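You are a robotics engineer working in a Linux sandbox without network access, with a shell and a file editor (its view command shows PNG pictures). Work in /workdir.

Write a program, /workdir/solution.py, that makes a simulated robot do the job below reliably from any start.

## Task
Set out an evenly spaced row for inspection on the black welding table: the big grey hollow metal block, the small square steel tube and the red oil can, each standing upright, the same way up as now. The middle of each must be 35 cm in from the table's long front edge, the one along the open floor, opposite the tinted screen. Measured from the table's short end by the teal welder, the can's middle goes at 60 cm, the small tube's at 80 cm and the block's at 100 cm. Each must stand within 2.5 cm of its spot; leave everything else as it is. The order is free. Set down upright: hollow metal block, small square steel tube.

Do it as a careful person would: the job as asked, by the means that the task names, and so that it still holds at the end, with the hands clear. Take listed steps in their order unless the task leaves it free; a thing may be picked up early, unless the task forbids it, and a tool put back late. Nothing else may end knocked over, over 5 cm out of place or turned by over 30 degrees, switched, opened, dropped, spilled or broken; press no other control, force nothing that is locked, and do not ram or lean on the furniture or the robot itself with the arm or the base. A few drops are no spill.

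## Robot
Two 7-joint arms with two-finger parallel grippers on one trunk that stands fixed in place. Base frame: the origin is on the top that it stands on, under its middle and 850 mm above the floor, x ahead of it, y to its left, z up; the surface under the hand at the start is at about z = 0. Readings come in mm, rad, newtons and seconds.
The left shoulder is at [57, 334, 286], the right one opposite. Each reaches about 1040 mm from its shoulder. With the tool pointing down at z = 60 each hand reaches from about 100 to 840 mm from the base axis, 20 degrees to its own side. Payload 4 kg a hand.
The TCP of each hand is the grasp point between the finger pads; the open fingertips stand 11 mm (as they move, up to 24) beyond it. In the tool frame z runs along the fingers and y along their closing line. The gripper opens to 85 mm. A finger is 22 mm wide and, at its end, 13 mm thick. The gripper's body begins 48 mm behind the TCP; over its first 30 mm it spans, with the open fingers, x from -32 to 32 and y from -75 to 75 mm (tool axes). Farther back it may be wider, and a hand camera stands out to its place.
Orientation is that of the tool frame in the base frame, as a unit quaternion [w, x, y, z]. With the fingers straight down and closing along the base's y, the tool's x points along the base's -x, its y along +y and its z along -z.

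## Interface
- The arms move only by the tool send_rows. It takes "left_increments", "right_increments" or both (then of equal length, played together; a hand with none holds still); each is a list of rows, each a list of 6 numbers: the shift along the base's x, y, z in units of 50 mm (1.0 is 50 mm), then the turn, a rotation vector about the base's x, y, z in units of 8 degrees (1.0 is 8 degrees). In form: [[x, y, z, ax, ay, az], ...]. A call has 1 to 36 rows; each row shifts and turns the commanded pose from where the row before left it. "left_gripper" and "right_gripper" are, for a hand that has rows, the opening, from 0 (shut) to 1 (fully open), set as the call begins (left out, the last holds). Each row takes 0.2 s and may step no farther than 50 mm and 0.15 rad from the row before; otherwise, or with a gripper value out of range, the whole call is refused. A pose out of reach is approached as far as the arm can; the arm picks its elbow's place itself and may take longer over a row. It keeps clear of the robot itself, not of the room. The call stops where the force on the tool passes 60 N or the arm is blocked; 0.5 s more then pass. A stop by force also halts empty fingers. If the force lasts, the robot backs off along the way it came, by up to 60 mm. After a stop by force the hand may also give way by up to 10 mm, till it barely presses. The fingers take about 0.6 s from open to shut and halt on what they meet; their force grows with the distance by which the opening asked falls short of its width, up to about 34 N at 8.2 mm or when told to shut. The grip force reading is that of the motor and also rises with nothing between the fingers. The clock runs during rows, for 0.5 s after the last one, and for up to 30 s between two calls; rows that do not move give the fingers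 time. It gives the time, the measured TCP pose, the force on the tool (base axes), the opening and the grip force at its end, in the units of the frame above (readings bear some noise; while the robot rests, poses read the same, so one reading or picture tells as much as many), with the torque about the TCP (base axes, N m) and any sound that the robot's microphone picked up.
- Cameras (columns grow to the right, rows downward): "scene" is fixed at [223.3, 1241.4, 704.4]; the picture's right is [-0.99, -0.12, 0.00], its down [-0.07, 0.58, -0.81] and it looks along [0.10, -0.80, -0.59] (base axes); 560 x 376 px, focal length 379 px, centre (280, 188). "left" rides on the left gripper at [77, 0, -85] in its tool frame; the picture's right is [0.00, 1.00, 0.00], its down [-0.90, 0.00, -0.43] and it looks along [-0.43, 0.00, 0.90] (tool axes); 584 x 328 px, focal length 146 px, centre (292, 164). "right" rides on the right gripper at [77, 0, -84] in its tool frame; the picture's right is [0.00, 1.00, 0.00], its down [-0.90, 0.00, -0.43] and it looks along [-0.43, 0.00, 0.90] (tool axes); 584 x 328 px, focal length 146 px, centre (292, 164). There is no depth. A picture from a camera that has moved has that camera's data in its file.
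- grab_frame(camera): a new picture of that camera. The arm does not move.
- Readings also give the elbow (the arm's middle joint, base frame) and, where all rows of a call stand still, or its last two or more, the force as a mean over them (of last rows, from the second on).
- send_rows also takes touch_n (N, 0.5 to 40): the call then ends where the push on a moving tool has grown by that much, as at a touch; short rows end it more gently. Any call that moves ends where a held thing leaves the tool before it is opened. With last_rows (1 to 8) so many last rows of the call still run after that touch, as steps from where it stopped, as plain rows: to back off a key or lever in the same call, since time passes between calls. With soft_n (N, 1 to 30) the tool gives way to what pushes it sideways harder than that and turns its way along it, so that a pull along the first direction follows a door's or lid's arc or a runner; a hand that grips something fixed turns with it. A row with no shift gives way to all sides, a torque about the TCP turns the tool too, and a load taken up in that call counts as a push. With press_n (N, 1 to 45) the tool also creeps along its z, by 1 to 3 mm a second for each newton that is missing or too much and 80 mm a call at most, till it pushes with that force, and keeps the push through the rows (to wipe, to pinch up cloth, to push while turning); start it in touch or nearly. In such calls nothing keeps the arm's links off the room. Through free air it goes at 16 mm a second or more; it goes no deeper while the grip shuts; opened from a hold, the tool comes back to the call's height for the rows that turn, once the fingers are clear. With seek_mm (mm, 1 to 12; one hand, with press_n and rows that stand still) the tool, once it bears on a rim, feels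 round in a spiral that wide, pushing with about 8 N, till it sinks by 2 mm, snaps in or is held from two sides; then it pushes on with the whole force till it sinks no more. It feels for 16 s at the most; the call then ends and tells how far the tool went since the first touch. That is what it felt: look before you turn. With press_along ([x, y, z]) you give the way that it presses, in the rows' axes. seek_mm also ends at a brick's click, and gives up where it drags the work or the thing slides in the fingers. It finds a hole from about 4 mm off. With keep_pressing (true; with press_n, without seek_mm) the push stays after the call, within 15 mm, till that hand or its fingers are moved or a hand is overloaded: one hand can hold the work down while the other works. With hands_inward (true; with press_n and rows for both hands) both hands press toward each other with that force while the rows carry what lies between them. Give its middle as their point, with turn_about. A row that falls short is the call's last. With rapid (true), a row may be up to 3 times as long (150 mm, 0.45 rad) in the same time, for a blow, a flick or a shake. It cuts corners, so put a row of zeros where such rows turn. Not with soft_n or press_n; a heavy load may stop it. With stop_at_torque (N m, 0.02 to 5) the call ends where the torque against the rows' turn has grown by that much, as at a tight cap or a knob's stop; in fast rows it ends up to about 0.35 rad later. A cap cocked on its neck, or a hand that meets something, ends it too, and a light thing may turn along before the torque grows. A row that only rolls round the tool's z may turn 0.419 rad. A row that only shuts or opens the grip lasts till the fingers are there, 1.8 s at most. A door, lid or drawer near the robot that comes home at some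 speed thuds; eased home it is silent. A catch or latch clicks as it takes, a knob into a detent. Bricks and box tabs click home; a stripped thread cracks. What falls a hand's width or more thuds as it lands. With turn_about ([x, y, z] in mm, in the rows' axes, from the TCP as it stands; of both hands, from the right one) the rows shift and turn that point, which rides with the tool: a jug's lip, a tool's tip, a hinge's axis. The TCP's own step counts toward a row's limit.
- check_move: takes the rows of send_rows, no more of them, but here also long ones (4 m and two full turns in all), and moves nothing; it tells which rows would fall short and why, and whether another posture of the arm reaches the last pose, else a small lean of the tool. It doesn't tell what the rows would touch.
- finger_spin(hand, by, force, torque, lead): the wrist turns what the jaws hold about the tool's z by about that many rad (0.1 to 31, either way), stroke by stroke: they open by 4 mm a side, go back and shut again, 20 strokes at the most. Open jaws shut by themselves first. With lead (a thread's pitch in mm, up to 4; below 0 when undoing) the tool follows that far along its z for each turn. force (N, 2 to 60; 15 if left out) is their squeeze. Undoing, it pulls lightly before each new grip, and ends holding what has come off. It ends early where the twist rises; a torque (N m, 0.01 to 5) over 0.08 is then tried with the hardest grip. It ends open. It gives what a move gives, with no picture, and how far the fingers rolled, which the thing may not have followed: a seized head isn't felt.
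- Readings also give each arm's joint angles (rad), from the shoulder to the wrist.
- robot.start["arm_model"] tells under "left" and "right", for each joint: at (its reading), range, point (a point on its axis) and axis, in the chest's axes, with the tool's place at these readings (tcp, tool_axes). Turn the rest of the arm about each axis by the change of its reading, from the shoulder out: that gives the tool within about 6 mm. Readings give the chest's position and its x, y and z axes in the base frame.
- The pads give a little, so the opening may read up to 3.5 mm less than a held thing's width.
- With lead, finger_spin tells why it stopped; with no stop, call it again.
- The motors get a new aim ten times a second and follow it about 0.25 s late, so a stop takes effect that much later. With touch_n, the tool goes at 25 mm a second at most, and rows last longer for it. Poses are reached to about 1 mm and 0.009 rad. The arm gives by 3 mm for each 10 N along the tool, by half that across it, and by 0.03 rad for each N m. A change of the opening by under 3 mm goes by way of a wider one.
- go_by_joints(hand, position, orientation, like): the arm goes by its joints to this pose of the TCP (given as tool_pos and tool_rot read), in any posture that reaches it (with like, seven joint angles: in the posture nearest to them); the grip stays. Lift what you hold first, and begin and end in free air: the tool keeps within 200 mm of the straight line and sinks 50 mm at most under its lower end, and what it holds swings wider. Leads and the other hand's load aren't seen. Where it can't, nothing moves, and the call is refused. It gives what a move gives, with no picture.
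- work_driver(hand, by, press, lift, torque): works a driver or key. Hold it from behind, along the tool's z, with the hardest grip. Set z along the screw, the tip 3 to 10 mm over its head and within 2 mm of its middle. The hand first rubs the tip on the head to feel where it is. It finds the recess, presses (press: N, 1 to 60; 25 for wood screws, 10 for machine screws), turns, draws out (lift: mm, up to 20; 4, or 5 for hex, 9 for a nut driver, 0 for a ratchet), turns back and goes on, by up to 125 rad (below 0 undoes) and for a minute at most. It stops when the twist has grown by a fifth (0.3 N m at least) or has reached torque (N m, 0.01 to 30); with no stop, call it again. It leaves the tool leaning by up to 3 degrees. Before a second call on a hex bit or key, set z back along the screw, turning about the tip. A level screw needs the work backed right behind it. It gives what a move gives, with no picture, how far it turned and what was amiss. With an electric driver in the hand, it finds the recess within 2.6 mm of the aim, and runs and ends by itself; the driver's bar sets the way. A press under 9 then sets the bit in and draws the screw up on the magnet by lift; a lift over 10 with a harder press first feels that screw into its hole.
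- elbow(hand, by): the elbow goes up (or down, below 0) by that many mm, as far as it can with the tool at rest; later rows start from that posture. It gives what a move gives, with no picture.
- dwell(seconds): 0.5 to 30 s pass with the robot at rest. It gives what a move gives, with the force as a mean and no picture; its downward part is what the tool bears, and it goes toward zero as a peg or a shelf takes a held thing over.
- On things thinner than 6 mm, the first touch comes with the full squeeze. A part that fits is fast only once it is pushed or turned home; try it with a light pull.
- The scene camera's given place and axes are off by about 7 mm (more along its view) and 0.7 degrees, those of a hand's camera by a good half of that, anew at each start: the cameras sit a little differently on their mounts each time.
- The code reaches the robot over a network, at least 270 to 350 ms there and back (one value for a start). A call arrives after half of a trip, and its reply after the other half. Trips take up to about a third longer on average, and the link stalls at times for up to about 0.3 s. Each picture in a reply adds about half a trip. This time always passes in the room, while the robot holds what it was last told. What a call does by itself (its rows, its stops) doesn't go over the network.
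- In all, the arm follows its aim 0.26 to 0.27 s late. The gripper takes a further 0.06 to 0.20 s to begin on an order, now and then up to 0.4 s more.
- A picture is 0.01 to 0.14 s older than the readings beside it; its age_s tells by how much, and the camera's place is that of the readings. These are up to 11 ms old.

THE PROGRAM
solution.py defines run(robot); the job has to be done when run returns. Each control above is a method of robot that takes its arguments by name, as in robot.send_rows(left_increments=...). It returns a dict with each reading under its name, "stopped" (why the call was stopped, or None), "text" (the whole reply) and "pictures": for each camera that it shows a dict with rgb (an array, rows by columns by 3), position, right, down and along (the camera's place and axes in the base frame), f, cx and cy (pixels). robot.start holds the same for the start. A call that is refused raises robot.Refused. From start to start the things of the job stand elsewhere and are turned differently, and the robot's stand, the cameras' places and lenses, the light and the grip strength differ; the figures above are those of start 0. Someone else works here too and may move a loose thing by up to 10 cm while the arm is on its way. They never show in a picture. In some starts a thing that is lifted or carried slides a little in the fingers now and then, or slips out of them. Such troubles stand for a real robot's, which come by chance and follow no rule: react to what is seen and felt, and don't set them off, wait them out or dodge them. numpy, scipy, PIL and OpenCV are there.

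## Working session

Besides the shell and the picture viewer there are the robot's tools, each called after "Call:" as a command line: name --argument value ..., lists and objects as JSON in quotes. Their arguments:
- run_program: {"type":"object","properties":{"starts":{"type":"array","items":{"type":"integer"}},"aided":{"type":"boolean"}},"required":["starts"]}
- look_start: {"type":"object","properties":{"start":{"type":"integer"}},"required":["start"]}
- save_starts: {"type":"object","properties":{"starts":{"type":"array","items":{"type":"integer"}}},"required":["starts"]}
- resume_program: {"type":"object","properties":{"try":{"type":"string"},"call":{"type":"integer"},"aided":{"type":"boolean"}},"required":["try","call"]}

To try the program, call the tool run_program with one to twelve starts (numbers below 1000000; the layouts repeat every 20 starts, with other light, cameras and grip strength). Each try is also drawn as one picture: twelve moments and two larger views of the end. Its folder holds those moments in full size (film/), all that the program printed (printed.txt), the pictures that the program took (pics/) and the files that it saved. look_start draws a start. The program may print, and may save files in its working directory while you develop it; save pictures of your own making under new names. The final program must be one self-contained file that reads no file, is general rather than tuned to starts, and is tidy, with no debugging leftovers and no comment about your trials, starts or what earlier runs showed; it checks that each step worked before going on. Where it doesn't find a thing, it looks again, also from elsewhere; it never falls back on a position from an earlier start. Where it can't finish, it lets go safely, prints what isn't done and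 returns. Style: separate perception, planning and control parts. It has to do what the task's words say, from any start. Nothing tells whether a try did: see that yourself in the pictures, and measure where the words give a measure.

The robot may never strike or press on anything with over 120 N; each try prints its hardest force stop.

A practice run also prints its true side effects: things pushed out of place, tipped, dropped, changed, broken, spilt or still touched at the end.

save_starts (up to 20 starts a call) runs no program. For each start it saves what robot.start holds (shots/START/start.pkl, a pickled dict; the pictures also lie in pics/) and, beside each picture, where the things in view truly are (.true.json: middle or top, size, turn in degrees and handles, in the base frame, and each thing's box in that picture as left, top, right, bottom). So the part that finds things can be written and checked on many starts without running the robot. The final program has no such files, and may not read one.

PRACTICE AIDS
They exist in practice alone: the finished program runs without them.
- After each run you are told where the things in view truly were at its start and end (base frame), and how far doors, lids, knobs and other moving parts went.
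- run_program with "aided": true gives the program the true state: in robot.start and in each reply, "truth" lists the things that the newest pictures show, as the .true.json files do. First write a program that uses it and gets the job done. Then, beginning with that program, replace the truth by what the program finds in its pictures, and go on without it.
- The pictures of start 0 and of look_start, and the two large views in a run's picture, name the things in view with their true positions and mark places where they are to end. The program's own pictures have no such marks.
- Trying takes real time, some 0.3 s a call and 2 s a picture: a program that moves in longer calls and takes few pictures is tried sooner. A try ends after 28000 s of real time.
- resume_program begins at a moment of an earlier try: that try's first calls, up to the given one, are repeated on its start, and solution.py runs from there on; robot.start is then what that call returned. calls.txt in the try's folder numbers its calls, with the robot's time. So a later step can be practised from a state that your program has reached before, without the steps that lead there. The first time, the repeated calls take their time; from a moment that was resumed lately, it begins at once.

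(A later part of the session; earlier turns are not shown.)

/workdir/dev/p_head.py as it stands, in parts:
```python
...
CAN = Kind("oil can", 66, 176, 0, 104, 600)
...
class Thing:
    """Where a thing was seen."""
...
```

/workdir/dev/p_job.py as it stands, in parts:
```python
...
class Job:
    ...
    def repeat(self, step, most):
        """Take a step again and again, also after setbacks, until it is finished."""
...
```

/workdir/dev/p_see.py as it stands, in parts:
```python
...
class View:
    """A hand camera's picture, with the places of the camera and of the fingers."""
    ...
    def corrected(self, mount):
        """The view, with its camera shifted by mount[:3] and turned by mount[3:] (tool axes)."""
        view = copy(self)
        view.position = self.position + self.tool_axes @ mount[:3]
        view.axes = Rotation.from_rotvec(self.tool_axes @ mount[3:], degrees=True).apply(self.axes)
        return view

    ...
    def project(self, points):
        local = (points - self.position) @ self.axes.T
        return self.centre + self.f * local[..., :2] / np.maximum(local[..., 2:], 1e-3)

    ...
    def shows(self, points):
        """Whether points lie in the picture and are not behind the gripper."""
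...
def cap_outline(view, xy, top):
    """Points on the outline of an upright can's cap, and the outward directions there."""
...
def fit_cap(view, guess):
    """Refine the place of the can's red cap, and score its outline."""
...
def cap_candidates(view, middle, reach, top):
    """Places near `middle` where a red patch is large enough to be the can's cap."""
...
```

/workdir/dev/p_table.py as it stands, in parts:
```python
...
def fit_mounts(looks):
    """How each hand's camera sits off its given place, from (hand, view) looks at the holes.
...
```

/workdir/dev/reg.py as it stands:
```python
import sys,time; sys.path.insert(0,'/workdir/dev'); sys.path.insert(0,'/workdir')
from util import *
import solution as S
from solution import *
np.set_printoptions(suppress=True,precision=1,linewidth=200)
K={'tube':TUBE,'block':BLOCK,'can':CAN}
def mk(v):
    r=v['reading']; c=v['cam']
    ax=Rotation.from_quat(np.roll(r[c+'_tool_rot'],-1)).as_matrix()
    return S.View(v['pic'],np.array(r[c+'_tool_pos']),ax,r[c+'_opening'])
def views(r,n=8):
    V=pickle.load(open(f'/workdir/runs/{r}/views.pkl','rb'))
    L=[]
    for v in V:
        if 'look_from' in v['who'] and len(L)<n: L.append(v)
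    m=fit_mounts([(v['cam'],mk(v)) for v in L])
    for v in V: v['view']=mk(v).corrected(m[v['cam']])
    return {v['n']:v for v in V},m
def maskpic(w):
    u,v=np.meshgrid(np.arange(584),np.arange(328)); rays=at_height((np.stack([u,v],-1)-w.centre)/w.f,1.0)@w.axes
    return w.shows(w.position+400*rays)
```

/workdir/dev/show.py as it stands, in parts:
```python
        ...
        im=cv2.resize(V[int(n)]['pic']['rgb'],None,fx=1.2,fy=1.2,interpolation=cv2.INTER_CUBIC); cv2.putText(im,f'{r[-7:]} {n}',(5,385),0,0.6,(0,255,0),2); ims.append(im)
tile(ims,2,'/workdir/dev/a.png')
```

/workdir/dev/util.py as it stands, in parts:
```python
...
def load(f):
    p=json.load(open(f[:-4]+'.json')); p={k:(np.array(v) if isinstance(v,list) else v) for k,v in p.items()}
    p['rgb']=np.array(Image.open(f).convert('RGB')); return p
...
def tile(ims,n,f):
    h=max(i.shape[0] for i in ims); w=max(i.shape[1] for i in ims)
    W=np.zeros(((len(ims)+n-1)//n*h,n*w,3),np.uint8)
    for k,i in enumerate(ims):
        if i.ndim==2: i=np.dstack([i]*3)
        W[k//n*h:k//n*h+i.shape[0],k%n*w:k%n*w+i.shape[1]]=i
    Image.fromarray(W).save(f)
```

Call:
run_program --starts '[100,101,102,103,104,105,106,107,108,109]'

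```text
start 100: the program ran to its end; ended at 232 s after 92 calls; force stops 0; side effects: none; picture: runs/014_start100/film.png
truly, at the start (base frame, mm): hollow metal block middle [542.0, 241.0, 56.0], turned -90.0 degrees; welding table middle top [250.0, 360.0, 0.0], turned -90.0 degrees; small square tube middle [313.0, 58.0, 30.0], turned 159.0 degrees; penetrating oil can middle [330.0, -110.0, 81.0], turned -90.0 degrees; welding table tool side top [520.0, -440.0, 0.0], turned -90.0 degrees; lid middle [330.0, -110.0, 153.0], turned -90.0 degrees; gas nozzle middle [463.0, -178.0, 27.0], turned -30.0 degrees; steel base plate middle [544.0, 242.0, 4.0], turned -90.0 degrees; knurled fixture pin middle [500.0, 350.0, 9.0], turned -19.0 degrees; knurled fixture pin middle [650.0, 250.0, 9.0], turned -16.0 degrees; knurled fixture pin middle [650.0, 200.0, 9.0], turned 55.0 degrees; knurled fixture pin middle [600.0, 350.0, 9.0], turned 18.0 degrees; flat fixture stop middle [500.0, 378.0, 6.0], turned -90.0 degrees; flat fixture stop middle [650.0, 228.0, 6.0], turned -90.0 degrees; knurled fixture pin middle [500.0, 400.0, 9.0], turned -90.0 degrees; welding torch middle [499.0, -383.0, 27.0], turned -30.0 degrees
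truly, at the end (base frame, mm): hollow metal block middle [222.0, 175.0, 48.0], turned -90.0 degrees; welding table middle top [250.0, 360.0, 0.0], turned -90.0 degrees; small square tube middle [223.0, -25.0, 30.0], turned -179.0 degrees; penetrating oil can middle [221.0, -226.0, 81.0], turned -90.0 degrees; welding table tool side top [520.0, -440.0, 0.0], turned -90.0 degrees; torch trigger middle [389.0, -485.0, 53.0], slid to -0.0 (shut 0.0, open 3.0); welding torch middle [499.0, -383.0, 27.0], turned -30.0 degrees; wire brush middle [210.0, -600.0, 20.0], turned -85.0 degrees; knurled fixture pin middle [500.0, 400.0, 9.0], turned -90.0 degrees; flat fixture stop middle [500.0, 378.0, 6.0], turned -90.0 degrees; knurled fixture pin middle [500.0, 350.0, 9.0], turned -19.0 degrees; knurled fixture pin middle [600.0, 400.0, 9.0], turned -53.0 degrees; lid middle [221.0, -226.0, 153.0], turned -90.0 degrees; flat fixture stop middle [600.0, 378.0, 6.0], turned -90.0 degrees
truly, parts that move: torch trigger slides from 0 (shut) to 3 (open) mm: -0 at the start, -0 to -0 on the way, -0 at the end; anti-spatter spray bottle trigger turns from 0 (shut) to 20 (open) degrees: -0 at the start, -0 to -0 on the way, -0 at the end
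Done: the oil can stands 6 mm from its spot.
Done: the small square tube stands 1 mm from its spot.
Done: the hollow metal block stands 1 mm from its spot.

start 101: the program ran to its end; ended at 232 s after 91 calls; force stops 0; side effects: none; picture: runs/014_start101/film.png
truly, at the start (base frame, mm): hollow metal block middle [543.0, 241.0, 56.0], turned -90.0 degrees; welding table middle top [250.0, 360.0, 0.0], turned -90.0 degrees; small square tube middle [226.0, 85.0, 30.0], turned 71.0 degrees; penetrating oil can middle [389.0, -79.0, 81.0], turned -1.0 degrees; welding table tool side top [520.0, -440.0, 0.0], turned -90.0 degrees; lid middle [389.0, -79.0, 153.0], turned -1.0 degrees; knurled fixture pin middle [500.0, 350.0, 9.0], turned -19.0 degrees; knurled fixture pin middle [500.0, 400.0, 9.0], turned -90.0 degrees; flat fixture stop middle [500.0, 377.0, 6.0], turned -90.0 degrees; knurled fixture pin middle [600.0, 350.0, 9.0], turned 18.0 degrees; knurled fixture pin middle [600.0, 400.0, 9.0], turned -53.0 degrees; flat fixture stop middle [600.0, 377.0, 6.0], turned -90.0 degrees; steel base plate middle [544.0, 242.0, 4.0], turned -90.0 degrees; gas nozzle middle [463.0, -178.0, 27.0], turned -30.0 degrees; knurled fixture pin middle [650.0, 250.0, 9.0], turned -16.0 degrees; flat fixture stop middle [650.0, 227.0, 6.0], turned -90.0 degrees
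truly, at the end (base frame, mm): hollow metal block middle [224.0, 177.0, 48.0], turned -90.0 degrees; welding table middle top [250.0, 360.0, 0.0], turned -90.0 degrees; small square tube middle [224.0, -23.0, 30.0], turned 90.0 degrees; penetrating oil can middle [225.0, -225.0, 81.0], turned -17.0 degrees; welding table tool side top [520.0, -440.0, 0.0], turned -90.0 degrees; torch trigger middle [389.0, -485.0, 53.0], slid to -0.0 (shut 0.0, open 3.0); welding torch middle [499.0, -383.0, 27.0], turned -30.0 degrees; wire brush middle [210.0, -600.0, 20.0], turned -85.0 degrees; knurled fixture pin middle [500.0, 400.0, 9.0], turned -90.0 degrees; flat fixture stop middle [500.0, 377.0, 6.0], turned -90.0 degrees; knurled fixture pin middle [500.0, 350.0, 9.0], turned -19.0 degrees; knurled fixture pin middle [600.0, 400.0, 9.0], turned -53.0 degrees; lid middle [225.0, -225.0, 153.0], turned -17.0 degrees; flat fixture stop middle [600.0, 377.0, 6.0], turned -90.0 degrees
truly, parts that move: torch trigger slides from 0 (shut) to 3 (open) mm: -0 at the start, -0 to -0 on the way, -0 at the end
Done: the oil can stands 4 mm from its spot.
Done: the small square tube stands 3 mm from its spot.
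Done: the hollow metal block stands 2 mm from its spot.

start 102: the program ran to its end; ended at 225 s after 90 calls; force stops 0; side effects: none; picture: runs/014_start102/film.png
truly, at the start (base frame, mm): hollow metal block middle [543.0, 241.0, 56.0], turned -90.0 degrees; welding table middle top [250.0, 360.0, 0.0], turned -90.0 degrees; small square tube middle [342.0, 55.0, 30.0], turned -173.0 degrees; penetrating oil can middle [337.0, -77.0, 81.0], turned 85.0 degrees; welding table tool side top [520.0, -440.0, 0.0], turned -90.0 degrees; lid middle [337.0, -77.0, 153.0], turned 85.0 degrees; gas nozzle middle [463.0, -178.0, 27.0], turned -30.0 degrees; steel base plate middle [544.0, 242.0, 4.0], turned -90.0 degrees; knurled fixture pin middle [500.0, 350.0, 9.0], turned -19.0 degrees; flat fixture stop middle [500.0, 377.0, 6.0], turned -90.0 degrees; knurled fixture pin middle [500.0, 400.0, 9.0], turned -90.0 degrees; knurled fixture pin middle [650.0, 200.0, 9.0], turned 55.0 degrees; knurled fixture pin middle [650.0, 250.0, 9.0], turned -16.0 degrees; flat fixture stop middle [650.0, 227.0, 6.0], turned -90.0 degrees; knurled fixture pin middle [600.0, 350.0, 9.0], turned 18.0 degrees; flat fixture stop middle [657.0, -142.0, 6.0], turned -84.0 degrees
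truly, at the end (base frame, mm): hollow metal block middle [225.0, 175.0, 48.0], turned -90.0 degrees; welding table middle top [250.0, 360.0, 0.0], turned -90.0 degrees; small square tube middle [225.0, -26.0, 30.0], turned 180.0 degrees; penetrating oil can middle [223.0, -223.0, 81.0], turned 56.0 degrees; welding table tool side top [520.0, -440.0, 0.0], turned -90.0 degrees; torch trigger middle [389.0, -485.0, 53.0], slid to -0.0 (shut 0.0, open 3.0); welding torch middle [499.0, -383.0, 27.0], turned -30.0 degrees; wire brush middle [210.0, -600.0, 20.0], turned -85.0 degrees; knurled fixture pin middle [500.0, 400.0, 9.0], turned -90.0 degrees; flat fixture stop middle [500.0, 377.0, 6.0], turned -90.0 degrees; knurled fixture pin middle [500.0, 350.0, 9.0], turned -19.0 degrees; knurled fixture pin middle [600.0, 400.0, 9.0], turned -53.0 degrees; lid middle [223.0, -223.0, 153.0], turned 56.0 degrees; flat fixture stop middle [600.0, 377.0, 6.0], turned -90.0 degrees
truly, parts that move: torch trigger slides from 0 (shut) to 3 (open) mm: -0 at the start, -0 to -0 on the way, -0 at the end; anti-spatter spray bottle trigger turns from 0 (shut) to 20 (open) degrees: -0 at the start, -0 to -0 on the way, -0 at the end
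Done: the oil can stands 4 mm from its spot.
Done: the small square tube stands 2 mm from its spot.
Done: the hollow metal block stands 0 mm from its spot.

start 103: the program ran to its end; ended at 293 s after 107 calls; force stops 0; side effects: none; picture: runs/014_start103/film.png
truly, at the start (base frame, mm): hollow metal block middle [543.0, 241.0, 56.0], turned -90.0 degrees; welding table middle top [250.0, 360.0, 0.0], turned -90.0 degrees; small square tube middle [353.0, -20.0, 30.0], turned 149.0 degrees; penetrating oil can middle [330.0, -110.0, 81.0], turned -90.0 degrees; welding table tool side top [520.0, -440.0, 0.0], turned -90.0 degrees; steel base plate middle [544.0, 242.0, 4.0], turned -90.0 degrees; lid middle [330.0, -110.0, 153.0], turned -90.0 degrees; knurled fixture pin middle [500.0, 350.0, 9.0], turned -19.0 degrees; knurled fixture pin middle [650.0, 200.0, 9.0], turned 55.0 degrees; knurled fixture pin middle [650.0, 250.0, 9.0], turned -16.0 degrees; flat fixture stop middle [650.0, 227.0, 6.0], turned -90.0 degrees; knurled fixture pin middle [600.0, 350.0, 9.0], turned 18.0 degrees; flat fixture stop middle [500.0, 377.0, 6.0], turned -90.0 degrees; knurled fixture pin middle [500.0, 400.0, 9.0], turned -90.0 degrees; gas nozzle middle [463.0, -178.0, 27.0], turned -30.0 degrees; flat fixture stop middle [600.0, 377.0, 6.0], turned -90.0 degrees
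truly, at the end (base frame, mm): hollow metal block middle [224.0, 174.0, 48.0], turned -90.0 degrees; welding table middle top [250.0, 360.0, 0.0], turned -90.0 degrees; small square tube middle [225.0, -23.0, 30.0], turned -90.0 degrees; penetrating oil can middle [223.0, -224.0, 81.0], turned -91.0 degrees; welding table tool side top [520.0, -440.0, 0.0], turned -90.0 degrees; torch trigger middle [389.0, -485.0, 53.0], slid to -0.0 (shut 0.0, open 3.0); welding torch middle [499.0, -383.0, 27.0], turned -30.0 degrees; wire brush middle [210.0, -600.0, 20.0], turned -85.0 degrees; knurled fixture pin middle [500.0, 400.0, 9.0], turned -90.0 degrees; flat fixture stop middle [500.0, 377.0, 6.0], turned -90.0 degrees; knurled fixture pin middle [500.0, 350.0, 9.0], turned -19.0 degrees; knurled fixture pin middle [600.0, 400.0, 9.0], turned -53.0 degrees; lid middle [223.0, -224.0, 153.0], turned -91.0 degrees; flat fixture stop middle [600.0, 377.0, 6.0], turned -90.0 degrees
truly, parts that move: torch trigger slides from 0 (shut) to 3 (open) mm: -0 at the start, -0 to -0 on the way, -0 at the end; anti-spatter spray bottle trigger turns from 0 (shut) to 20 (open) degrees: -0 at the start, -0 to -0 on the way, -0 at the end
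Looking again: the small square tube has been moved.
Done: the oil can stands 3 mm from its spot.
Done: the small square tube stands 2 mm from its spot.
Done: the hollow metal block stands 1 mm from its spot.

start 104: the program ran to its end; ended at 229 s after 90 calls; force stops 0; side effects: none; picture: runs/014_start104/film.png
truly, at the start (base frame, mm): hollow metal block middle [543.0, 241.0, 56.0], turned -90.0 degrees; welding table middle top [250.0, 360.0, 0.0], turned -90.0 degrees; small square tube middle [326.0, 57.0, 30.0], turned 125.0 degrees; penetrating oil can middle [412.0, -82.0, 81.0], turned 180.0 degrees; welding table tool side top [520.0, -440.0, 0.0], turned -90.0 degrees; lid middle [412.0, -82.0, 153.0], turned 180.0 degrees; steel base plate middle [544.0, 242.0, 4.0], turned -90.0 degrees; knurled fixture pin middle [500.0, 350.0, 9.0], turned -19.0 degrees; flat fixture stop middle [500.0, 377.0, 6.0], turned -90.0 degrees; knurled fixture pin middle [500.0, 400.0, 9.0], turned -90.0 degrees; gas nozzle middle [463.0, -178.0, 27.0], turned -30.0 degrees; knurled fixture pin middle [600.0, 350.0, 9.0], turned 18.0 degrees; knurled fixture pin middle [650.0, 200.0, 9.0], turned 55.0 degrees; knurled fixture pin middle [650.0, 250.0, 9.0], turned -16.0 degrees; flat fixture stop middle [650.0, 227.0, 6.0], turned -90.0 degrees; flat fixture stop middle [600.0, 377.0, 6.0], turned -90.0 degrees
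truly, at the end (base frame, mm): hollow metal block middle [224.0, 176.0, 48.0], turned -90.0 degrees; welding table middle top [250.0, 360.0, 0.0], turned -90.0 degrees; small square tube middle [226.0, -25.0, 30.0], turned 90.0 degrees; penetrating oil can middle [225.0, -224.0, 81.0], turned 163.0 degrees; welding table tool side top [520.0, -440.0, 0.0], turned -90.0 degrees; torch trigger middle [389.0, -485.0, 53.0], slid to -0.0 (shut 0.0, open 3.0); welding torch middle [499.0, -383.0, 27.0], turned -30.0 degrees; wire brush middle [210.0, -600.0, 20.0], turned -85.0 degrees; knurled fixture pin middle [500.0, 400.0, 9.0], turned -90.0 degrees; flat fixture stop middle [500.0, 377.0, 6.0], turned -90.0 degrees; knurled fixture pin middle [500.0, 350.0, 9.0], turned -19.0 degrees; knurled fixture pin middle [600.0, 400.0, 9.0], turned -53.0 degrees; flat fixture stop middle [600.0, 377.0, 6.0], turned -90.0 degrees; lid middle [225.0, -224.0, 153.0], turned 163.0 degrees
truly, parts that move: torch trigger slides from 0 (shut) to 3 (open) mm: -0 at the start, -0 to -0 on the way, -0 at the end; anti-spatter spray bottle trigger turns from 0 (shut) to 20 (open) degrees: -0 at the start, -0 to -0 on the way, -0 at the end
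Done: the oil can stands 2 mm from its spot.
Done: the small square tube stands 1 mm from its spot.
Done: the hollow metal block stands 2 mm from its spot.

start 105: the program ran to its end; ended at 351 s after 128 calls; force stops 0; side effects: none; picture: runs/014_start105/film.png
truly, at the start (base frame, mm): hollow metal block middle [543.0, 241.0, 56.0], turned -90.0 degrees; welding table middle top [250.0, 360.0, 0.0], turned -90.0 degrees; small square tube middle [277.0, 47.0, 30.0], turned -140.0 degrees; penetrating oil can middle [200.0, -146.0, 81.0], turned -96.0 degrees; welding table tool side top [520.0, -440.0, 0.0], turned -90.0 degrees; lid middle [200.0, -146.0, 153.0], turned -96.0 degrees; gas nozzle middle [463.0, -178.0, 27.0], turned -30.0 degrees; steel base plate middle [544.0, 242.0, 4.0], turned -90.0 degrees; knurled fixture pin middle [500.0, 350.0, 9.0], turned -19.0 degrees; flat fixture stop middle [500.0, 377.0, 6.0], turned -90.0 degrees; knurled fixture pin middle [600.0, 350.0, 9.0], turned 18.0 degrees; knurled fixture pin middle [500.0, 400.0, 9.0], turned -90.0 degrees; knurled fixture pin middle [650.0, 250.0, 9.0], turned -16.0 degrees; knurled fixture pin middle [650.0, 200.0, 9.0], turned 55.0 degrees; flat fixture stop middle [650.0, 227.0, 6.0], turned -90.0 degrees; flat fixture stop middle [600.0, 377.0, 6.0], turned -90.0 degrees
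truly, at the end (base frame, mm): hollow metal block middle [224.0, 173.0, 48.0], turned -90.0 degrees; welding table middle top [250.0, 360.0, 0.0], turned -90.0 degrees; small square tube middle [223.0, -25.0, 30.0], turned -180.0 degrees; penetrating oil can middle [220.0, -229.0, 81.0], turned -81.0 degrees; welding table tool side top [520.0, -440.0, 0.0], turned -90.0 degrees; torch trigger middle [389.0, -485.0, 53.0], slid to -0.0 (shut 0.0, open 3.0); welding torch middle [499.0, -383.0, 27.0], turned -30.0 degrees; wire brush middle [210.0, -600.0, 20.0], turned -85.0 degrees; knurled fixture pin middle [500.0, 400.0, 9.0], turned -90.0 degrees; flat fixture stop middle [500.0, 377.0, 6.0], turned -90.0 degrees; knurled fixture pin middle [500.0, 350.0, 9.0], turned -19.0 degrees; knurled fixture pin middle [600.0, 400.0, 9.0], turned -53.0 degrees; lid middle [220.0, -229.0, 153.0], turned -81.0 degrees; flat fixture stop middle [600.0, 377.0, 6.0], turned -90.0 degrees
truly, parts that move: torch trigger slides from 0 (shut) to 3 (open) mm: -0 at the start, -0 to -0 on the way, -0 at the end
Looking again: the oil can is not where it was.
Looking again: the oil can is not where it was.
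Looking again: the oil can is not where it was.
Done: the oil can stands 8 mm from its spot.
Done: the small square tube stands 3 mm from its spot.
Done: the hollow metal block stands 3 mm from its spot.

start 106: the program ran to its end; ended at 243 s after 93 calls; force stops 0; side effects: none; picture: runs/014_start106/film.png
truly, at the start (base frame, mm): hollow metal block middle [543.0, 241.0, 56.0], turned -90.0 degrees; welding table middle top [250.0, 360.0, 0.0], turned -90.0 degrees; small square tube middle [312.0, 52.0, 30.0], turned 80.0 degrees; penetrating oil can middle [396.0, -72.0, 81.0], turned -100.0 degrees; welding table tool side top [520.0, -440.0, 0.0], turned -90.0 degrees; lid middle [396.0, -72.0, 153.0], turned -100.0 degrees; gas nozzle middle [463.0, -178.0, 27.0], turned -30.0 degrees; knurled fixture pin middle [500.0, 350.0, 9.0], turned -19.0 degrees; steel base plate middle [544.0, 242.0, 4.0], turned -90.0 degrees; flat fixture stop middle [500.0, 377.0, 6.0], turned -90.0 degrees; knurled fixture pin middle [500.0, 400.0, 9.0], turned -90.0 degrees; knurled fixture pin middle [600.0, 350.0, 9.0], turned 18.0 degrees; knurled fixture pin middle [650.0, 250.0, 9.0], turned -16.0 degrees; knurled fixture pin middle [650.0, 200.0, 9.0], turned 55.0 degrees; flat fixture stop middle [600.0, 377.0, 6.0], turned -90.0 degrees; flat fixture stop middle [650.0, 227.0, 6.0], turned -90.0 degrees
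truly, at the end (base frame, mm): hollow metal block middle [222.0, 176.0, 48.0], turned -90.0 degrees; welding table middle top [250.0, 360.0, 0.0], turned -90.0 degrees; small square tube middle [222.0, -26.0, 30.0], turned 90.0 degrees; penetrating oil can middle [224.0, -227.0, 81.0], turned -114.0 degrees; welding table tool side top [520.0, -440.0, 0.0], turned -90.0 degrees; torch trigger middle [389.0, -485.0, 53.0], slid to -0.0 (shut 0.0, open 3.0); welding torch middle [499.0, -383.0, 27.0], turned -30.0 degrees; wire brush middle [210.0, -600.0, 20.0], turned -85.0 degrees; knurled fixture pin middle [500.0, 400.0, 9.0], turned -90.0 degrees; flat fixture stop middle [500.0, 377.0, 6.0], turned -90.0 degrees; knurled fixture pin middle [500.0, 350.0, 9.0], turned -19.0 degrees; knurled fixture pin middle [600.0, 400.0, 9.0], turned -53.0 degrees; lid middle [224.0, -227.0, 153.0], turned -114.0 degrees; flat fixture stop middle [600.0, 377.0, 6.0], turned -90.0 degrees
truly, parts that move: torch trigger slides from 0 (shut) to 3 (open) mm: -0 at the start, -0 to -0 on the way, -0 at the end; anti-spatter spray bottle trigger turns from 0 (shut) to 20 (open) degrees: -0 at the start, -0 to -0 on the way, -0 at the end
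Done: the oil can stands 2 mm from its spot.
Done: the small square tube stands 1 mm from its spot.
Done: the hollow metal block stands 1 mm from its spot.

start 107: the program ran to its end; ended at 231 s after 92 calls; force stops 0; side effects: none; picture: runs/014_start107/film.png
truly, at the start (base frame, mm): hollow metal block middle [543.0, 191.0, 56.0], turned -90.0 degrees; welding table middle top [250.0, 310.0, 0.0], turned -90.0 degrees; small square tube middle [336.0, 9.0, 30.0], turned 112.0 degrees; penetrating oil can middle [363.0, -131.0, 81.0], turned -91.0 degrees; welding table tool side top [520.0, -490.0, 0.0], turned -90.0 degrees; lid middle [363.0, -131.0, 153.0], turned -91.0 degrees; gas nozzle middle [463.0, -228.0, 27.0], turned -30.0 degrees; steel base plate middle [544.0, 192.0, 4.0], turned -90.0 degrees; knurled fixture pin middle [500.0, 300.0, 9.0], turned -19.0 degrees; flat fixture stop middle [500.0, 327.0, 6.0], turned -90.0 degrees; knurled fixture pin middle [500.0, 350.0, 9.0], turned -90.0 degrees; flat fixture stop middle [657.0, -192.0, 6.0], turned -84.0 degrees; knurled fixture pin middle [600.0, 300.0, 9.0], turned 18.0 degrees; knurled fixture pin middle [650.0, 150.0, 9.0], turned 55.0 degrees; knurled fixture pin middle [650.0, 200.0, 9.0], turned -16.0 degrees; flat fixture stop middle [650.0, 177.0, 6.0], turned -90.0 degrees
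truly, at the end (base frame, mm): hollow metal block middle [224.0, 125.0, 48.0], turned -90.0 degrees; welding table middle top [250.0, 310.0, 0.0], turned -90.0 degrees; small square tube middle [225.0, -75.0, 30.0], turned 90.0 degrees; penetrating oil can middle [226.0, -275.0, 81.0], turned -106.0 degrees; welding table tool side top [520.0, -490.0, 0.0], turned -90.0 degrees; torch trigger middle [389.0, -535.0, 53.0], slid to -0.0 (shut 0.0, open 3.0); welding torch middle [499.0, -433.0, 27.0], turned -30.0 degrees; wire brush middle [210.0, -650.0, 20.0], turned -85.0 degrees; lid middle [226.0, -275.0, 153.0], turned -106.0 degrees; knurled fixture pin middle [500.0, 350.0, 9.0], turned -90.0 degrees; flat fixture stop middle [500.0, 327.0, 6.0], turned -90.0 degrees; axis carriage middle [561.0, 980.0, 171.0], slid to 0.0 (shut 0.0, open 1300.0); knurled fixture pin middle [500.0, 300.0, 9.0], turned -19.0 degrees
truly, parts that move: torch trigger slides from 0 (shut) to 3 (open) mm: -0 at the start, -0 to -0 on the way, -0 at the end; anti-spatter spray bottle trigger turns from 0 (shut) to 20 (open) degrees: -0 at the start, -0 to -0 on the way, -0 at the end; axis carriage slides from 0 (shut) to 1300 (open) mm: 0 at the start, 0 to 0 on the way, 0 at the end
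Done: the oil can stands 1 mm from its spot.
Done: the small square tube stands 1 mm from its spot.
Done: the hollow metal block stands 1 mm from its spot.

start 108: the program ran to its end; ended at 250 s after 96 calls; force stops 0; side effects: none; picture: runs/014_start108/film.png
truly, at the start (base frame, mm): hollow metal block middle [542.0, 291.0, 56.0], turned -90.0 degrees; welding table middle top [250.0, 410.0, 0.0], turned -90.0 degrees; small square tube middle [340.0, 49.0, 30.0], turned 164.0 degrees; penetrating oil can middle [330.0, -60.0, 81.0], turned -90.0 degrees; welding table tool side top [520.0, -390.0, 0.0], turned -90.0 degrees; lid middle [330.0, -60.0, 153.0], turned -90.0 degrees; steel base plate middle [544.0, 292.0, 4.0], turned -90.0 degrees; knurled fixture pin middle [500.0, 400.0, 9.0], turned -19.0 degrees; flat fixture stop middle [500.0, 428.0, 6.0], turned -90.0 degrees; knurled fixture pin middle [500.0, 450.0, 9.0], turned -90.0 degrees; knurled fixture pin middle [600.0, 400.0, 9.0], turned 18.0 degrees; knurled fixture pin middle [650.0, 300.0, 9.0], turned -16.0 degrees; knurled fixture pin middle [650.0, 250.0, 9.0], turned 55.0 degrees; flat fixture stop middle [650.0, 278.0, 6.0], turned -90.0 degrees; gas nozzle middle [463.0, -128.0, 27.0], turned -30.0 degrees; flat fixture stop middle [600.0, 428.0, 6.0], turned -90.0 degrees
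truly, at the end (base frame, mm): hollow metal block middle [222.0, 227.0, 48.0], turned -15.0 degrees; welding table middle top [250.0, 410.0, 0.0], turned -90.0 degrees; small square tube middle [225.0, 29.0, 30.0], turned -180.0 degrees; penetrating oil can middle [225.0, -174.0, 81.0], turned -105.0 degrees; welding table tool side top [520.0, -390.0, 0.0], turned -90.0 degrees; torch trigger middle [389.0, -435.0, 53.0], slid to -0.0 (shut 0.0, open 3.0); wire brush middle [210.0, -550.0, 20.0], turned -85.0 degrees; knurled fixture pin middle [500.0, 450.0, 9.0], turned -90.0 degrees; welding torch middle [499.0, -333.0, 27.0], turned -30.0 degrees; flat fixture stop middle [500.0, 428.0, 6.0], turned -90.0 degrees; knurled fixture pin middle [500.0, 400.0, 9.0], turned -19.0 degrees; knurled fixture pin middle [600.0, 450.0, 9.0], turned -53.0 degrees; flat fixture stop middle [600.0, 428.0, 6.0], turned -90.0 degrees; knurled fixture pin middle [600.0, 400.0, 9.0], turned 18.0 degrees; spare gas nozzle middle [738.0, -650.0, 48.0], turned -90.0 degrees
truly, parts that move: torch trigger slides from 0 (shut) to 3 (open) mm: -0 at the start, -0 to -0 on the way, -0 at the end; anti-spatter spray bottle trigger turns from 0 (shut) to 20 (open) degrees: -0 at the start, -0 to -0 on the way, -0 at the end
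Done: the oil can stands 2 mm from its spot.
Done: the small square tube stands 3 mm from its spot.
Done: the hollow metal block stands 2 mm from its spot.

start 109: the program ran to its end; ended at 260 s after 102 calls; force stops 0; side effects: none; picture: runs/014_start109/film.png
truly, at the start (base frame, mm): hollow metal block middle [592.0, 291.0, 56.0], turned -90.0 degrees; welding table middle top [300.0, 410.0, 0.0], turned -90.0 degrees; small square tube middle [402.0, 71.0, 30.0], turned -91.0 degrees; penetrating oil can middle [380.0, -60.0, 81.0], turned -90.0 degrees; welding table tool side top [570.0, -390.0, 0.0], turned -90.0 degrees; lid middle [380.0, -60.0, 153.0], turned -90.0 degrees; gas nozzle middle [513.0, -128.0, 27.0], turned -30.0 degrees; knurled fixture pin middle [550.0, 400.0, 9.0], turned -19.0 degrees; steel base plate middle [594.0, 292.0, 4.0], turned -90.0 degrees; flat fixture stop middle [550.0, 428.0, 6.0], turned -90.0 degrees; knurled fixture pin middle [550.0, 450.0, 9.0], turned -90.0 degrees; welding torch middle [549.0, -333.0, 27.0], turned -30.0 degrees; knurled fixture pin middle [650.0, 400.0, 9.0], turned 18.0 degrees; torch trigger middle [439.0, -435.0, 53.0], slid to -0.0 (shut 0.0, open 3.0); knurled fixture pin middle [700.0, 300.0, 9.0], turned -16.0 degrees; knurled fixture pin middle [700.0, 250.0, 9.0], turned 55.0 degrees
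truly, at the end (base frame, mm): hollow metal block middle [276.0, 227.0, 48.0], turned -90.0 degrees; welding table middle top [300.0, 410.0, 0.0], turned -90.0 degrees; small square tube middle [280.0, 27.0, 30.0], turned -90.0 degrees; penetrating oil can middle [275.0, -173.0, 81.0], turned -106.0 degrees; welding table tool side top [570.0, -390.0, 0.0], turned -90.0 degrees; torch trigger middle [439.0, -435.0, 53.0], slid to -0.0 (shut 0.0, open 3.0); wire brush middle [260.0, -550.0, 20.0], turned -85.0 degrees; welding torch middle [549.0, -333.0, 27.0], turned -30.0 degrees; knurled fixture pin middle [550.0, 450.0, 9.0], turned -90.0 degrees; flat fixture stop middle [550.0, 428.0, 6.0], turned -90.0 degrees; knurled fixture pin middle [550.0, 400.0, 9.0], turned -19.0 degrees; knurled fixture pin middle [650.0, 450.0, 9.0], turned -53.0 degrees; flat fixture stop middle [650.0, 428.0, 6.0], turned -90.0 degrees
truly, parts that move: torch trigger slides from 0 (shut) to 3 (open) mm: -0 at the start, -0 to -0 on the way, -0 at the end; anti-spatter spray bottle trigger turns from 0 (shut) to 20 (open) degrees: -0 at the start, -0 to -0 on the way, -0 at the end
Looking again: the small square tube has been moved.
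Done: the oil can stands 3 mm from its spot.
Done: the small square tube stands 4 mm from its spot.
Done: the hollow metal block stands 1 mm from its spot.
```

```bash
cd /workdir && ls runs/014_start105 runs/014_start105/pics | head -90 | tr '\n' ' '; echo; sed -n 1,200p runs/014_start105/calls.txt | cut -c1-110 | grep -n grab | tr '\n' ';' | cut -c1-2500; cat runs/014_start105/pics/$(ls runs/014_start105/pics | grep json | tail -1)
```

```text
runs/014_start105: calls.txt film film.png pics printed.txt solution.py  runs/014_start105/pics: 000_left.json 000_left.png 000_right.json 000_right.png 000_scene.json 000_scene.png 004_right.json 004_right.png 006_right.json 006_right.png 009_right.json 009_right.png 011_right.json 011_right.png 014_right.json 014_right.png 016_right.json 016_right.png 020_left.json 020_left.png 023_left.json 023_left.png 025_left.json 025_left.png 028_left.json 028_left.png 031_left.json 031_left.png 034_left.json 034_left.png 039_left.json 039_left.png 042_left.json 042_left.png 046_left.json 046_left.png 049_left.json 049_left.png 056_left.json 056_left.png 059_left.json 059_left.png 062_left.json 062_left.png 065_left.json 065_left.png 072_left.json 072_left.png 074_left.json 074_left.png 077_left.json 077_left.png 080_left.json 080_left.png 087_left.json 087_left.png 089_left.json 089_left.png 091_left.json 091_left.png 102_left.json 102_left.png 110_left.json 110_left.png 112_left.json 112_left.png 115_left.json 115_left.png 126_left.json 126_left.png 133_left.json 133_left.png 135_left.json 135_left.png 139_left.json 139_left.png 150_left.json 150_left.png 152_left.json 152_left.png 154_left.json 
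3:3 6.6 s grab_frame;5:5 11.0 s grab_frame;7:7 15.4 s grab_frame;9:9 19.6 s grab_frame;11:11 22.5 s grab_frame;13:13 25.7 s grab_frame;16:16 34.6 s grab_frame;18:18 39.0 s grab_frame;20:20 43.5 s grab_frame;22:22 47.9 s grab_frame;24:24 56.2 s grab_frame;26:26 67.1 s grab_frame;30:30 92.4 s grab_frame;32:32 95.8 s grab_frame;35:35 101.5 s grab_frame;37:37 104.5 s grab_frame;42:42 131.1 s grab_frame;44:44 134.5 s grab_frame;47:47 140.1 s grab_frame;49:49 143.1 s grab_frame;54:54 169.9 s grab_frame;56:56 173.3 s grab_frame;59:59 178.9 s grab_frame;61:61 181.9 s grab_frame;66:66 207.1 s grab_frame;68:68 210.4 s grab_frame;70:70 214.4 s grab_frame;79:79 234.7 s grab_frame;86:86 256.4 s grab_frame;88:88 259.8 s grab_frame;90:90 263.8 s grab_frame;100:100 284.9 s grab_frame;106:106 296.8 s grab_frame;108:108 301.2 s grab_frame;112:112 309.6 s grab_frame;121:121 330.4 s grab_frame;123:123 335.6 s grab_frame;125:125 340.7 s grab_frame;127:127 344.7 s grab_frame;
{"position": [309.6, -259.7, 404.2], "right": [-0.4959, -0.8685, 0.0055], "down": [-0.7823, 0.4494, 0.4313], "along": [-0.3769, 0.2096, -0.9022], "f": 146.2, "cx": 292.0, "cy": 164.0, "age_s": 0.03}
```

View /workdir/runs/014_start105/film.png

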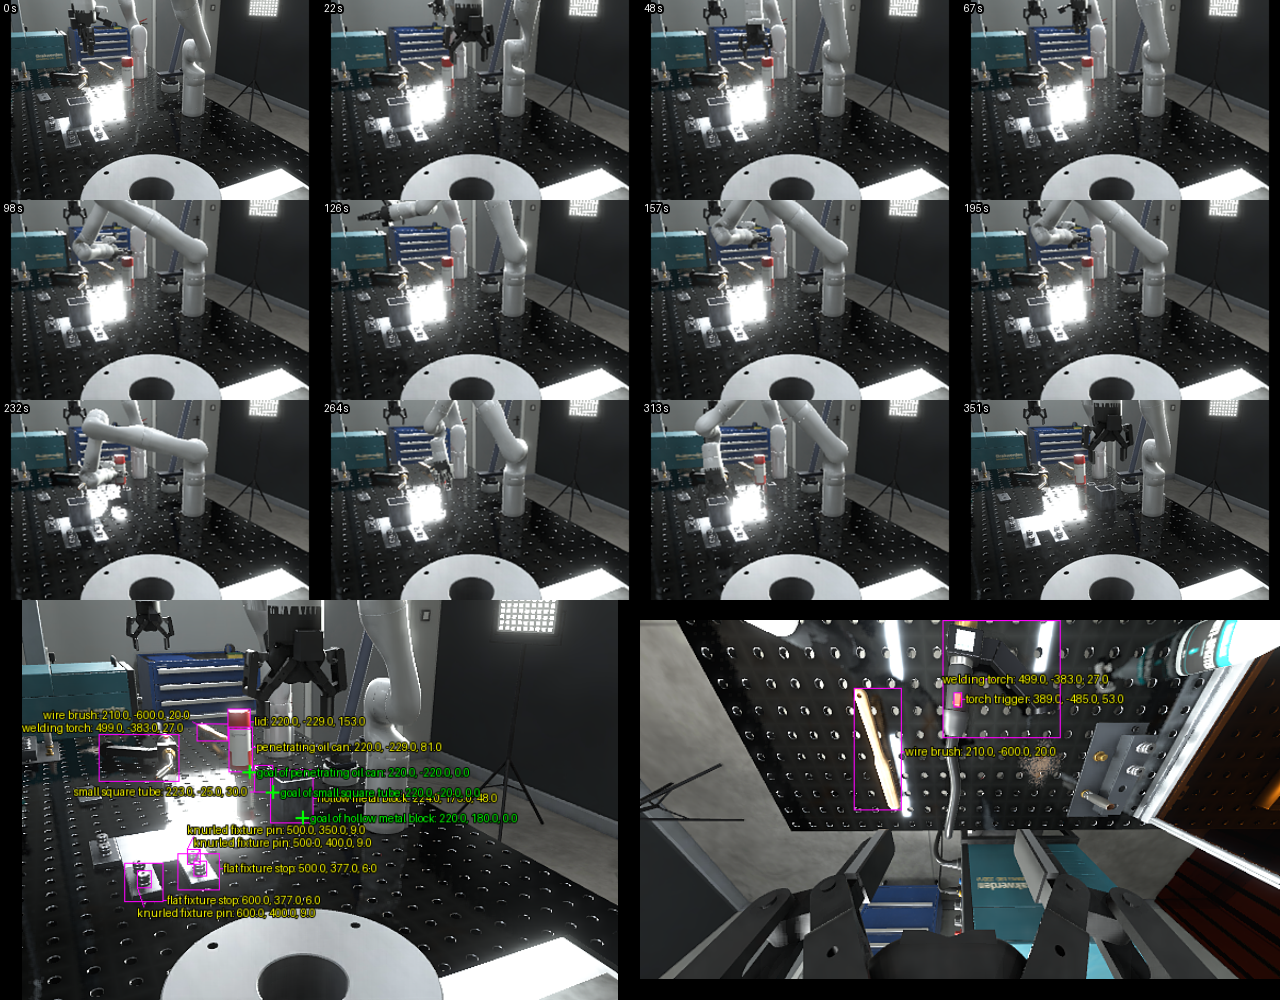

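```bash
cd /workdir && python3 - <<'EOF'
import sys; sys.path.insert(0,'dev')
from util import *
ims=[]
for n in (39,42,46,49,62,91):
    im=cv2.imread(f'runs/014_start105/pics/{n:03d}_left.png')[...,::-1].copy(); im=cv2.resize(im,None,fx=1.2,fy=1.2,interpolation=cv2.INTER_CUBIC); cv2.putText(im,str(n),(5,385),0,0.6,(0,255,0),2); ims.append(im)
    print(n,json.load(open(f'runs/014_start105/pics/{n:03d}_left.json'))['position'])
tile(ims,2,'dev/a.png')
EOF
```

```text
39 [333.1, -69.8, 342.9]
42 [266.9, -103.7, 299.4]
46 [263.1, -107.9, 248.1]
49 [262.6, -106.9, 332.1]
62 [263.7, -105.9, 247.7]
91 [268.1, -104.9, 247.4]
```

View /workdir/dev/a.png

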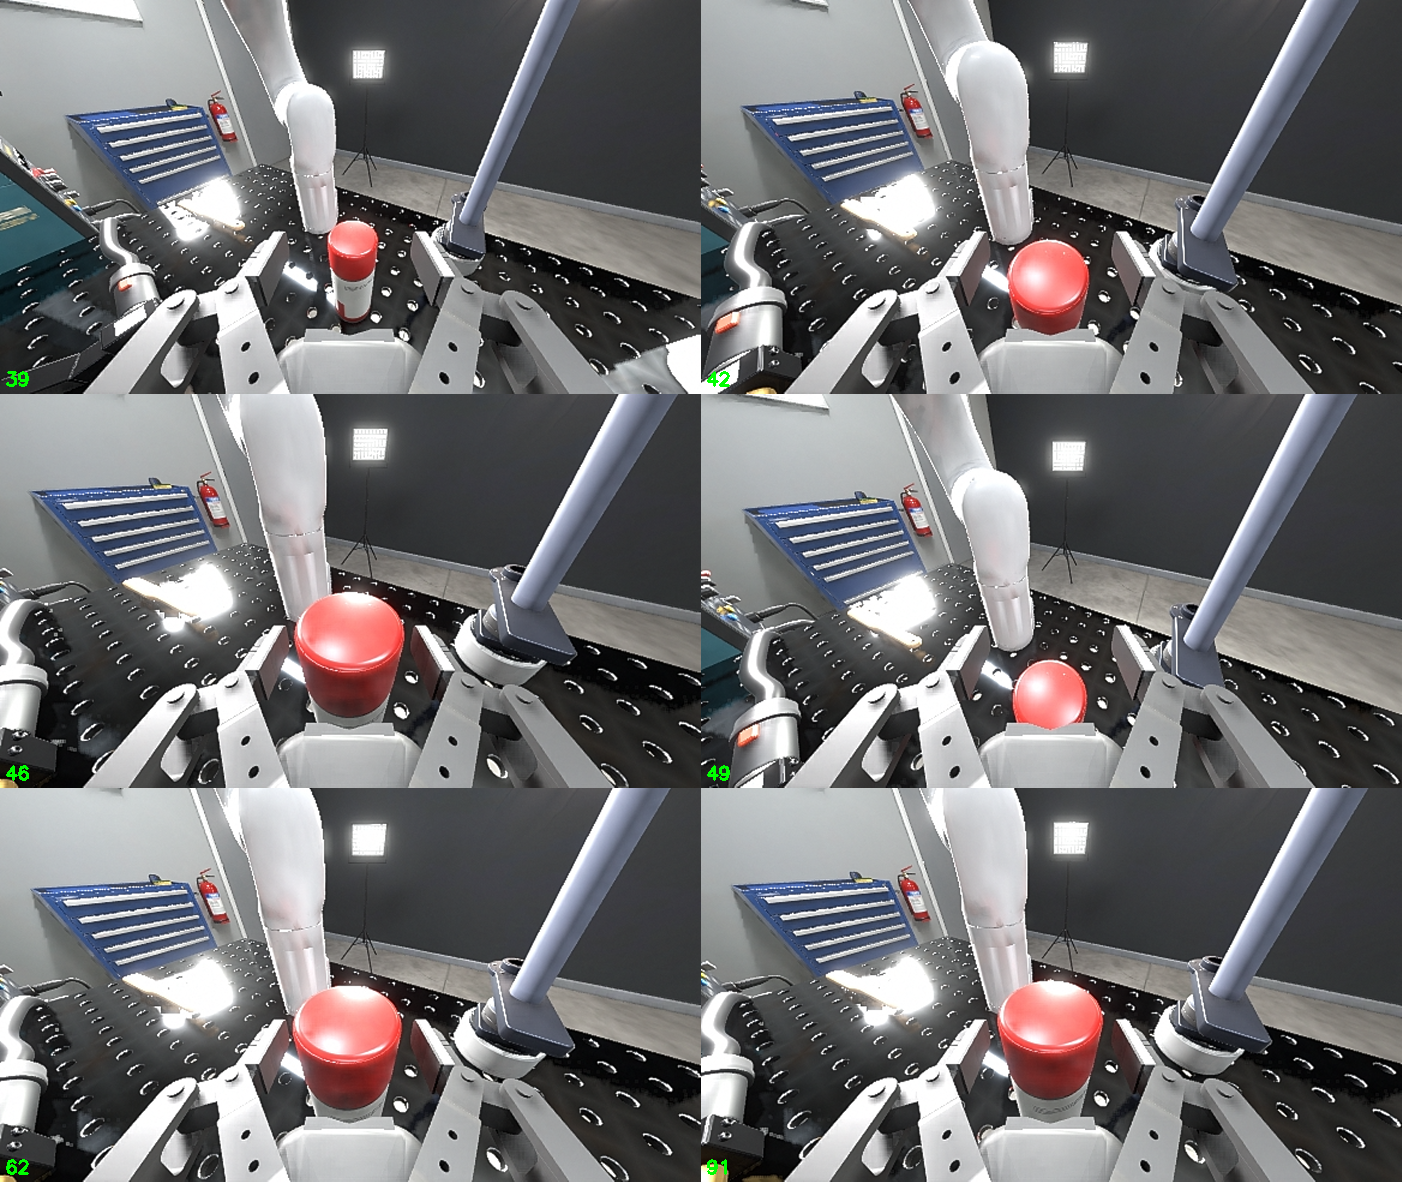

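```bash
cd /workdir/dev && cat >> reg.py <<'EOF'
def picviews(r):
    """Views from a clean run's pics folder."""
    import glob
    out={}
    for f in sorted(glob.glob(f'/workdir/runs/{r}/pics/*.png'))[3:]:
        p=json.load(open(f[:-3]+'json')); p['rgb']=cv2.imread(f)[...,::-1]
        cam=np.array([p['right'],p['down'],p['along']]); loc=np.array([[0,1,0],[-.903,0,-.43],[-.43,0,.903]])
        R=Rotation.from_matrix(cam.T@loc).as_matrix(); n,h=os.path.basename(f)[:-4].split('_')
        out[int(n)]=(h,S.View(p,np.array(p['position'])-R@[77,0,-85],R,85.))
    m=fit_mounts(list(out.values())[:10])
    return {n:v.corrected(m[h]) for n,(h,v) in out.items()},m
EOF
python3 - <<'EOF'
from reg import *
V,m=picviews('014_start105'); print(m)
ims=[]
for n in (39,42,46,49,62,77,91):
    w=V[n]; g=Thing(CAN,np.array([200.,-146]),176); f=fit_cap(w,g)
    print(n,w.tool_pos,f.xy,round(f.score,2),[(c.xy,round(fit_cap(w,c).score,2)) for c in cap_candidates(w,g.xy,130,176)])
    if n in (46,91,42,49):
        im=np.repeat((w.red*255).astype(np.uint8)[...,None],3,2); im=cv2.resize(im,None,fx=4,fy=4,interpolation=cv2.INTER_NEAREST)
        P,O,W=cap_outline(w,f.xy,176)
        for p,s in zip(w.project(P),w.shows(P)): cv2.circle(im,tuple(int(v*4+2) for v in p),3,(0,255,0) if s else (255,0,0),-1)
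        ims.append(im[560:1200,850:1490])
tile(ims,2,'/workdir/dev/a.png')
EOF
```

```text
{'left': array([ 2.7,  0.8, -1.7,  0.1,  0.5,  0. ]), 'right': array([-5.9,  3.6,  5.4, -0.2,  0.8, -0.1])}
39 [ 272.4 -105.9  252.5] [ 205.2 -142.5] 0.66 [(array([ 204., -142.]), np.float64(0.66))]
42 [ 206.  -138.9  208.8] [ 200.5 -144.3] 0.71 [(array([ 200., -144.]), np.float64(0.71))]
46 [ 202.2 -143.1  157.5] [ 198.9 -144.9] 0.39 [(array([ 200., -144.]), np.float64(0.39)), (array([ 204., -142.]), np.float64(0.39)), (array([ 206., -142.]), np.float64(0.39))]
49 [ 201.7 -142.3  241.6] [ 198.5 -145.5] 0.54 [(array([ 196., -148.]), np.float64(0.54))]
62 [ 202.4 -141.6  157.5] [ 199.1 -144.6] 0.37 [(array([ 208., -142.]), np.float64(0.34))]
77 [ 201.1 -142.9  158.3] [ 199.  -144.7] 0.4 [(array([ 202., -144.]), np.float64(0.4)), (array([ 204., -144.]), np.float64(0.4)), (array([ 204., -142.]), np.float64(0.4)), (array([ 206., -142.]), np.float64(0.4))]
91 [ 207.2 -140.   156.8] [ 199.9 -144.3] 0.46 [(array([ 202., -142.]), np.float64(0.45))]
```

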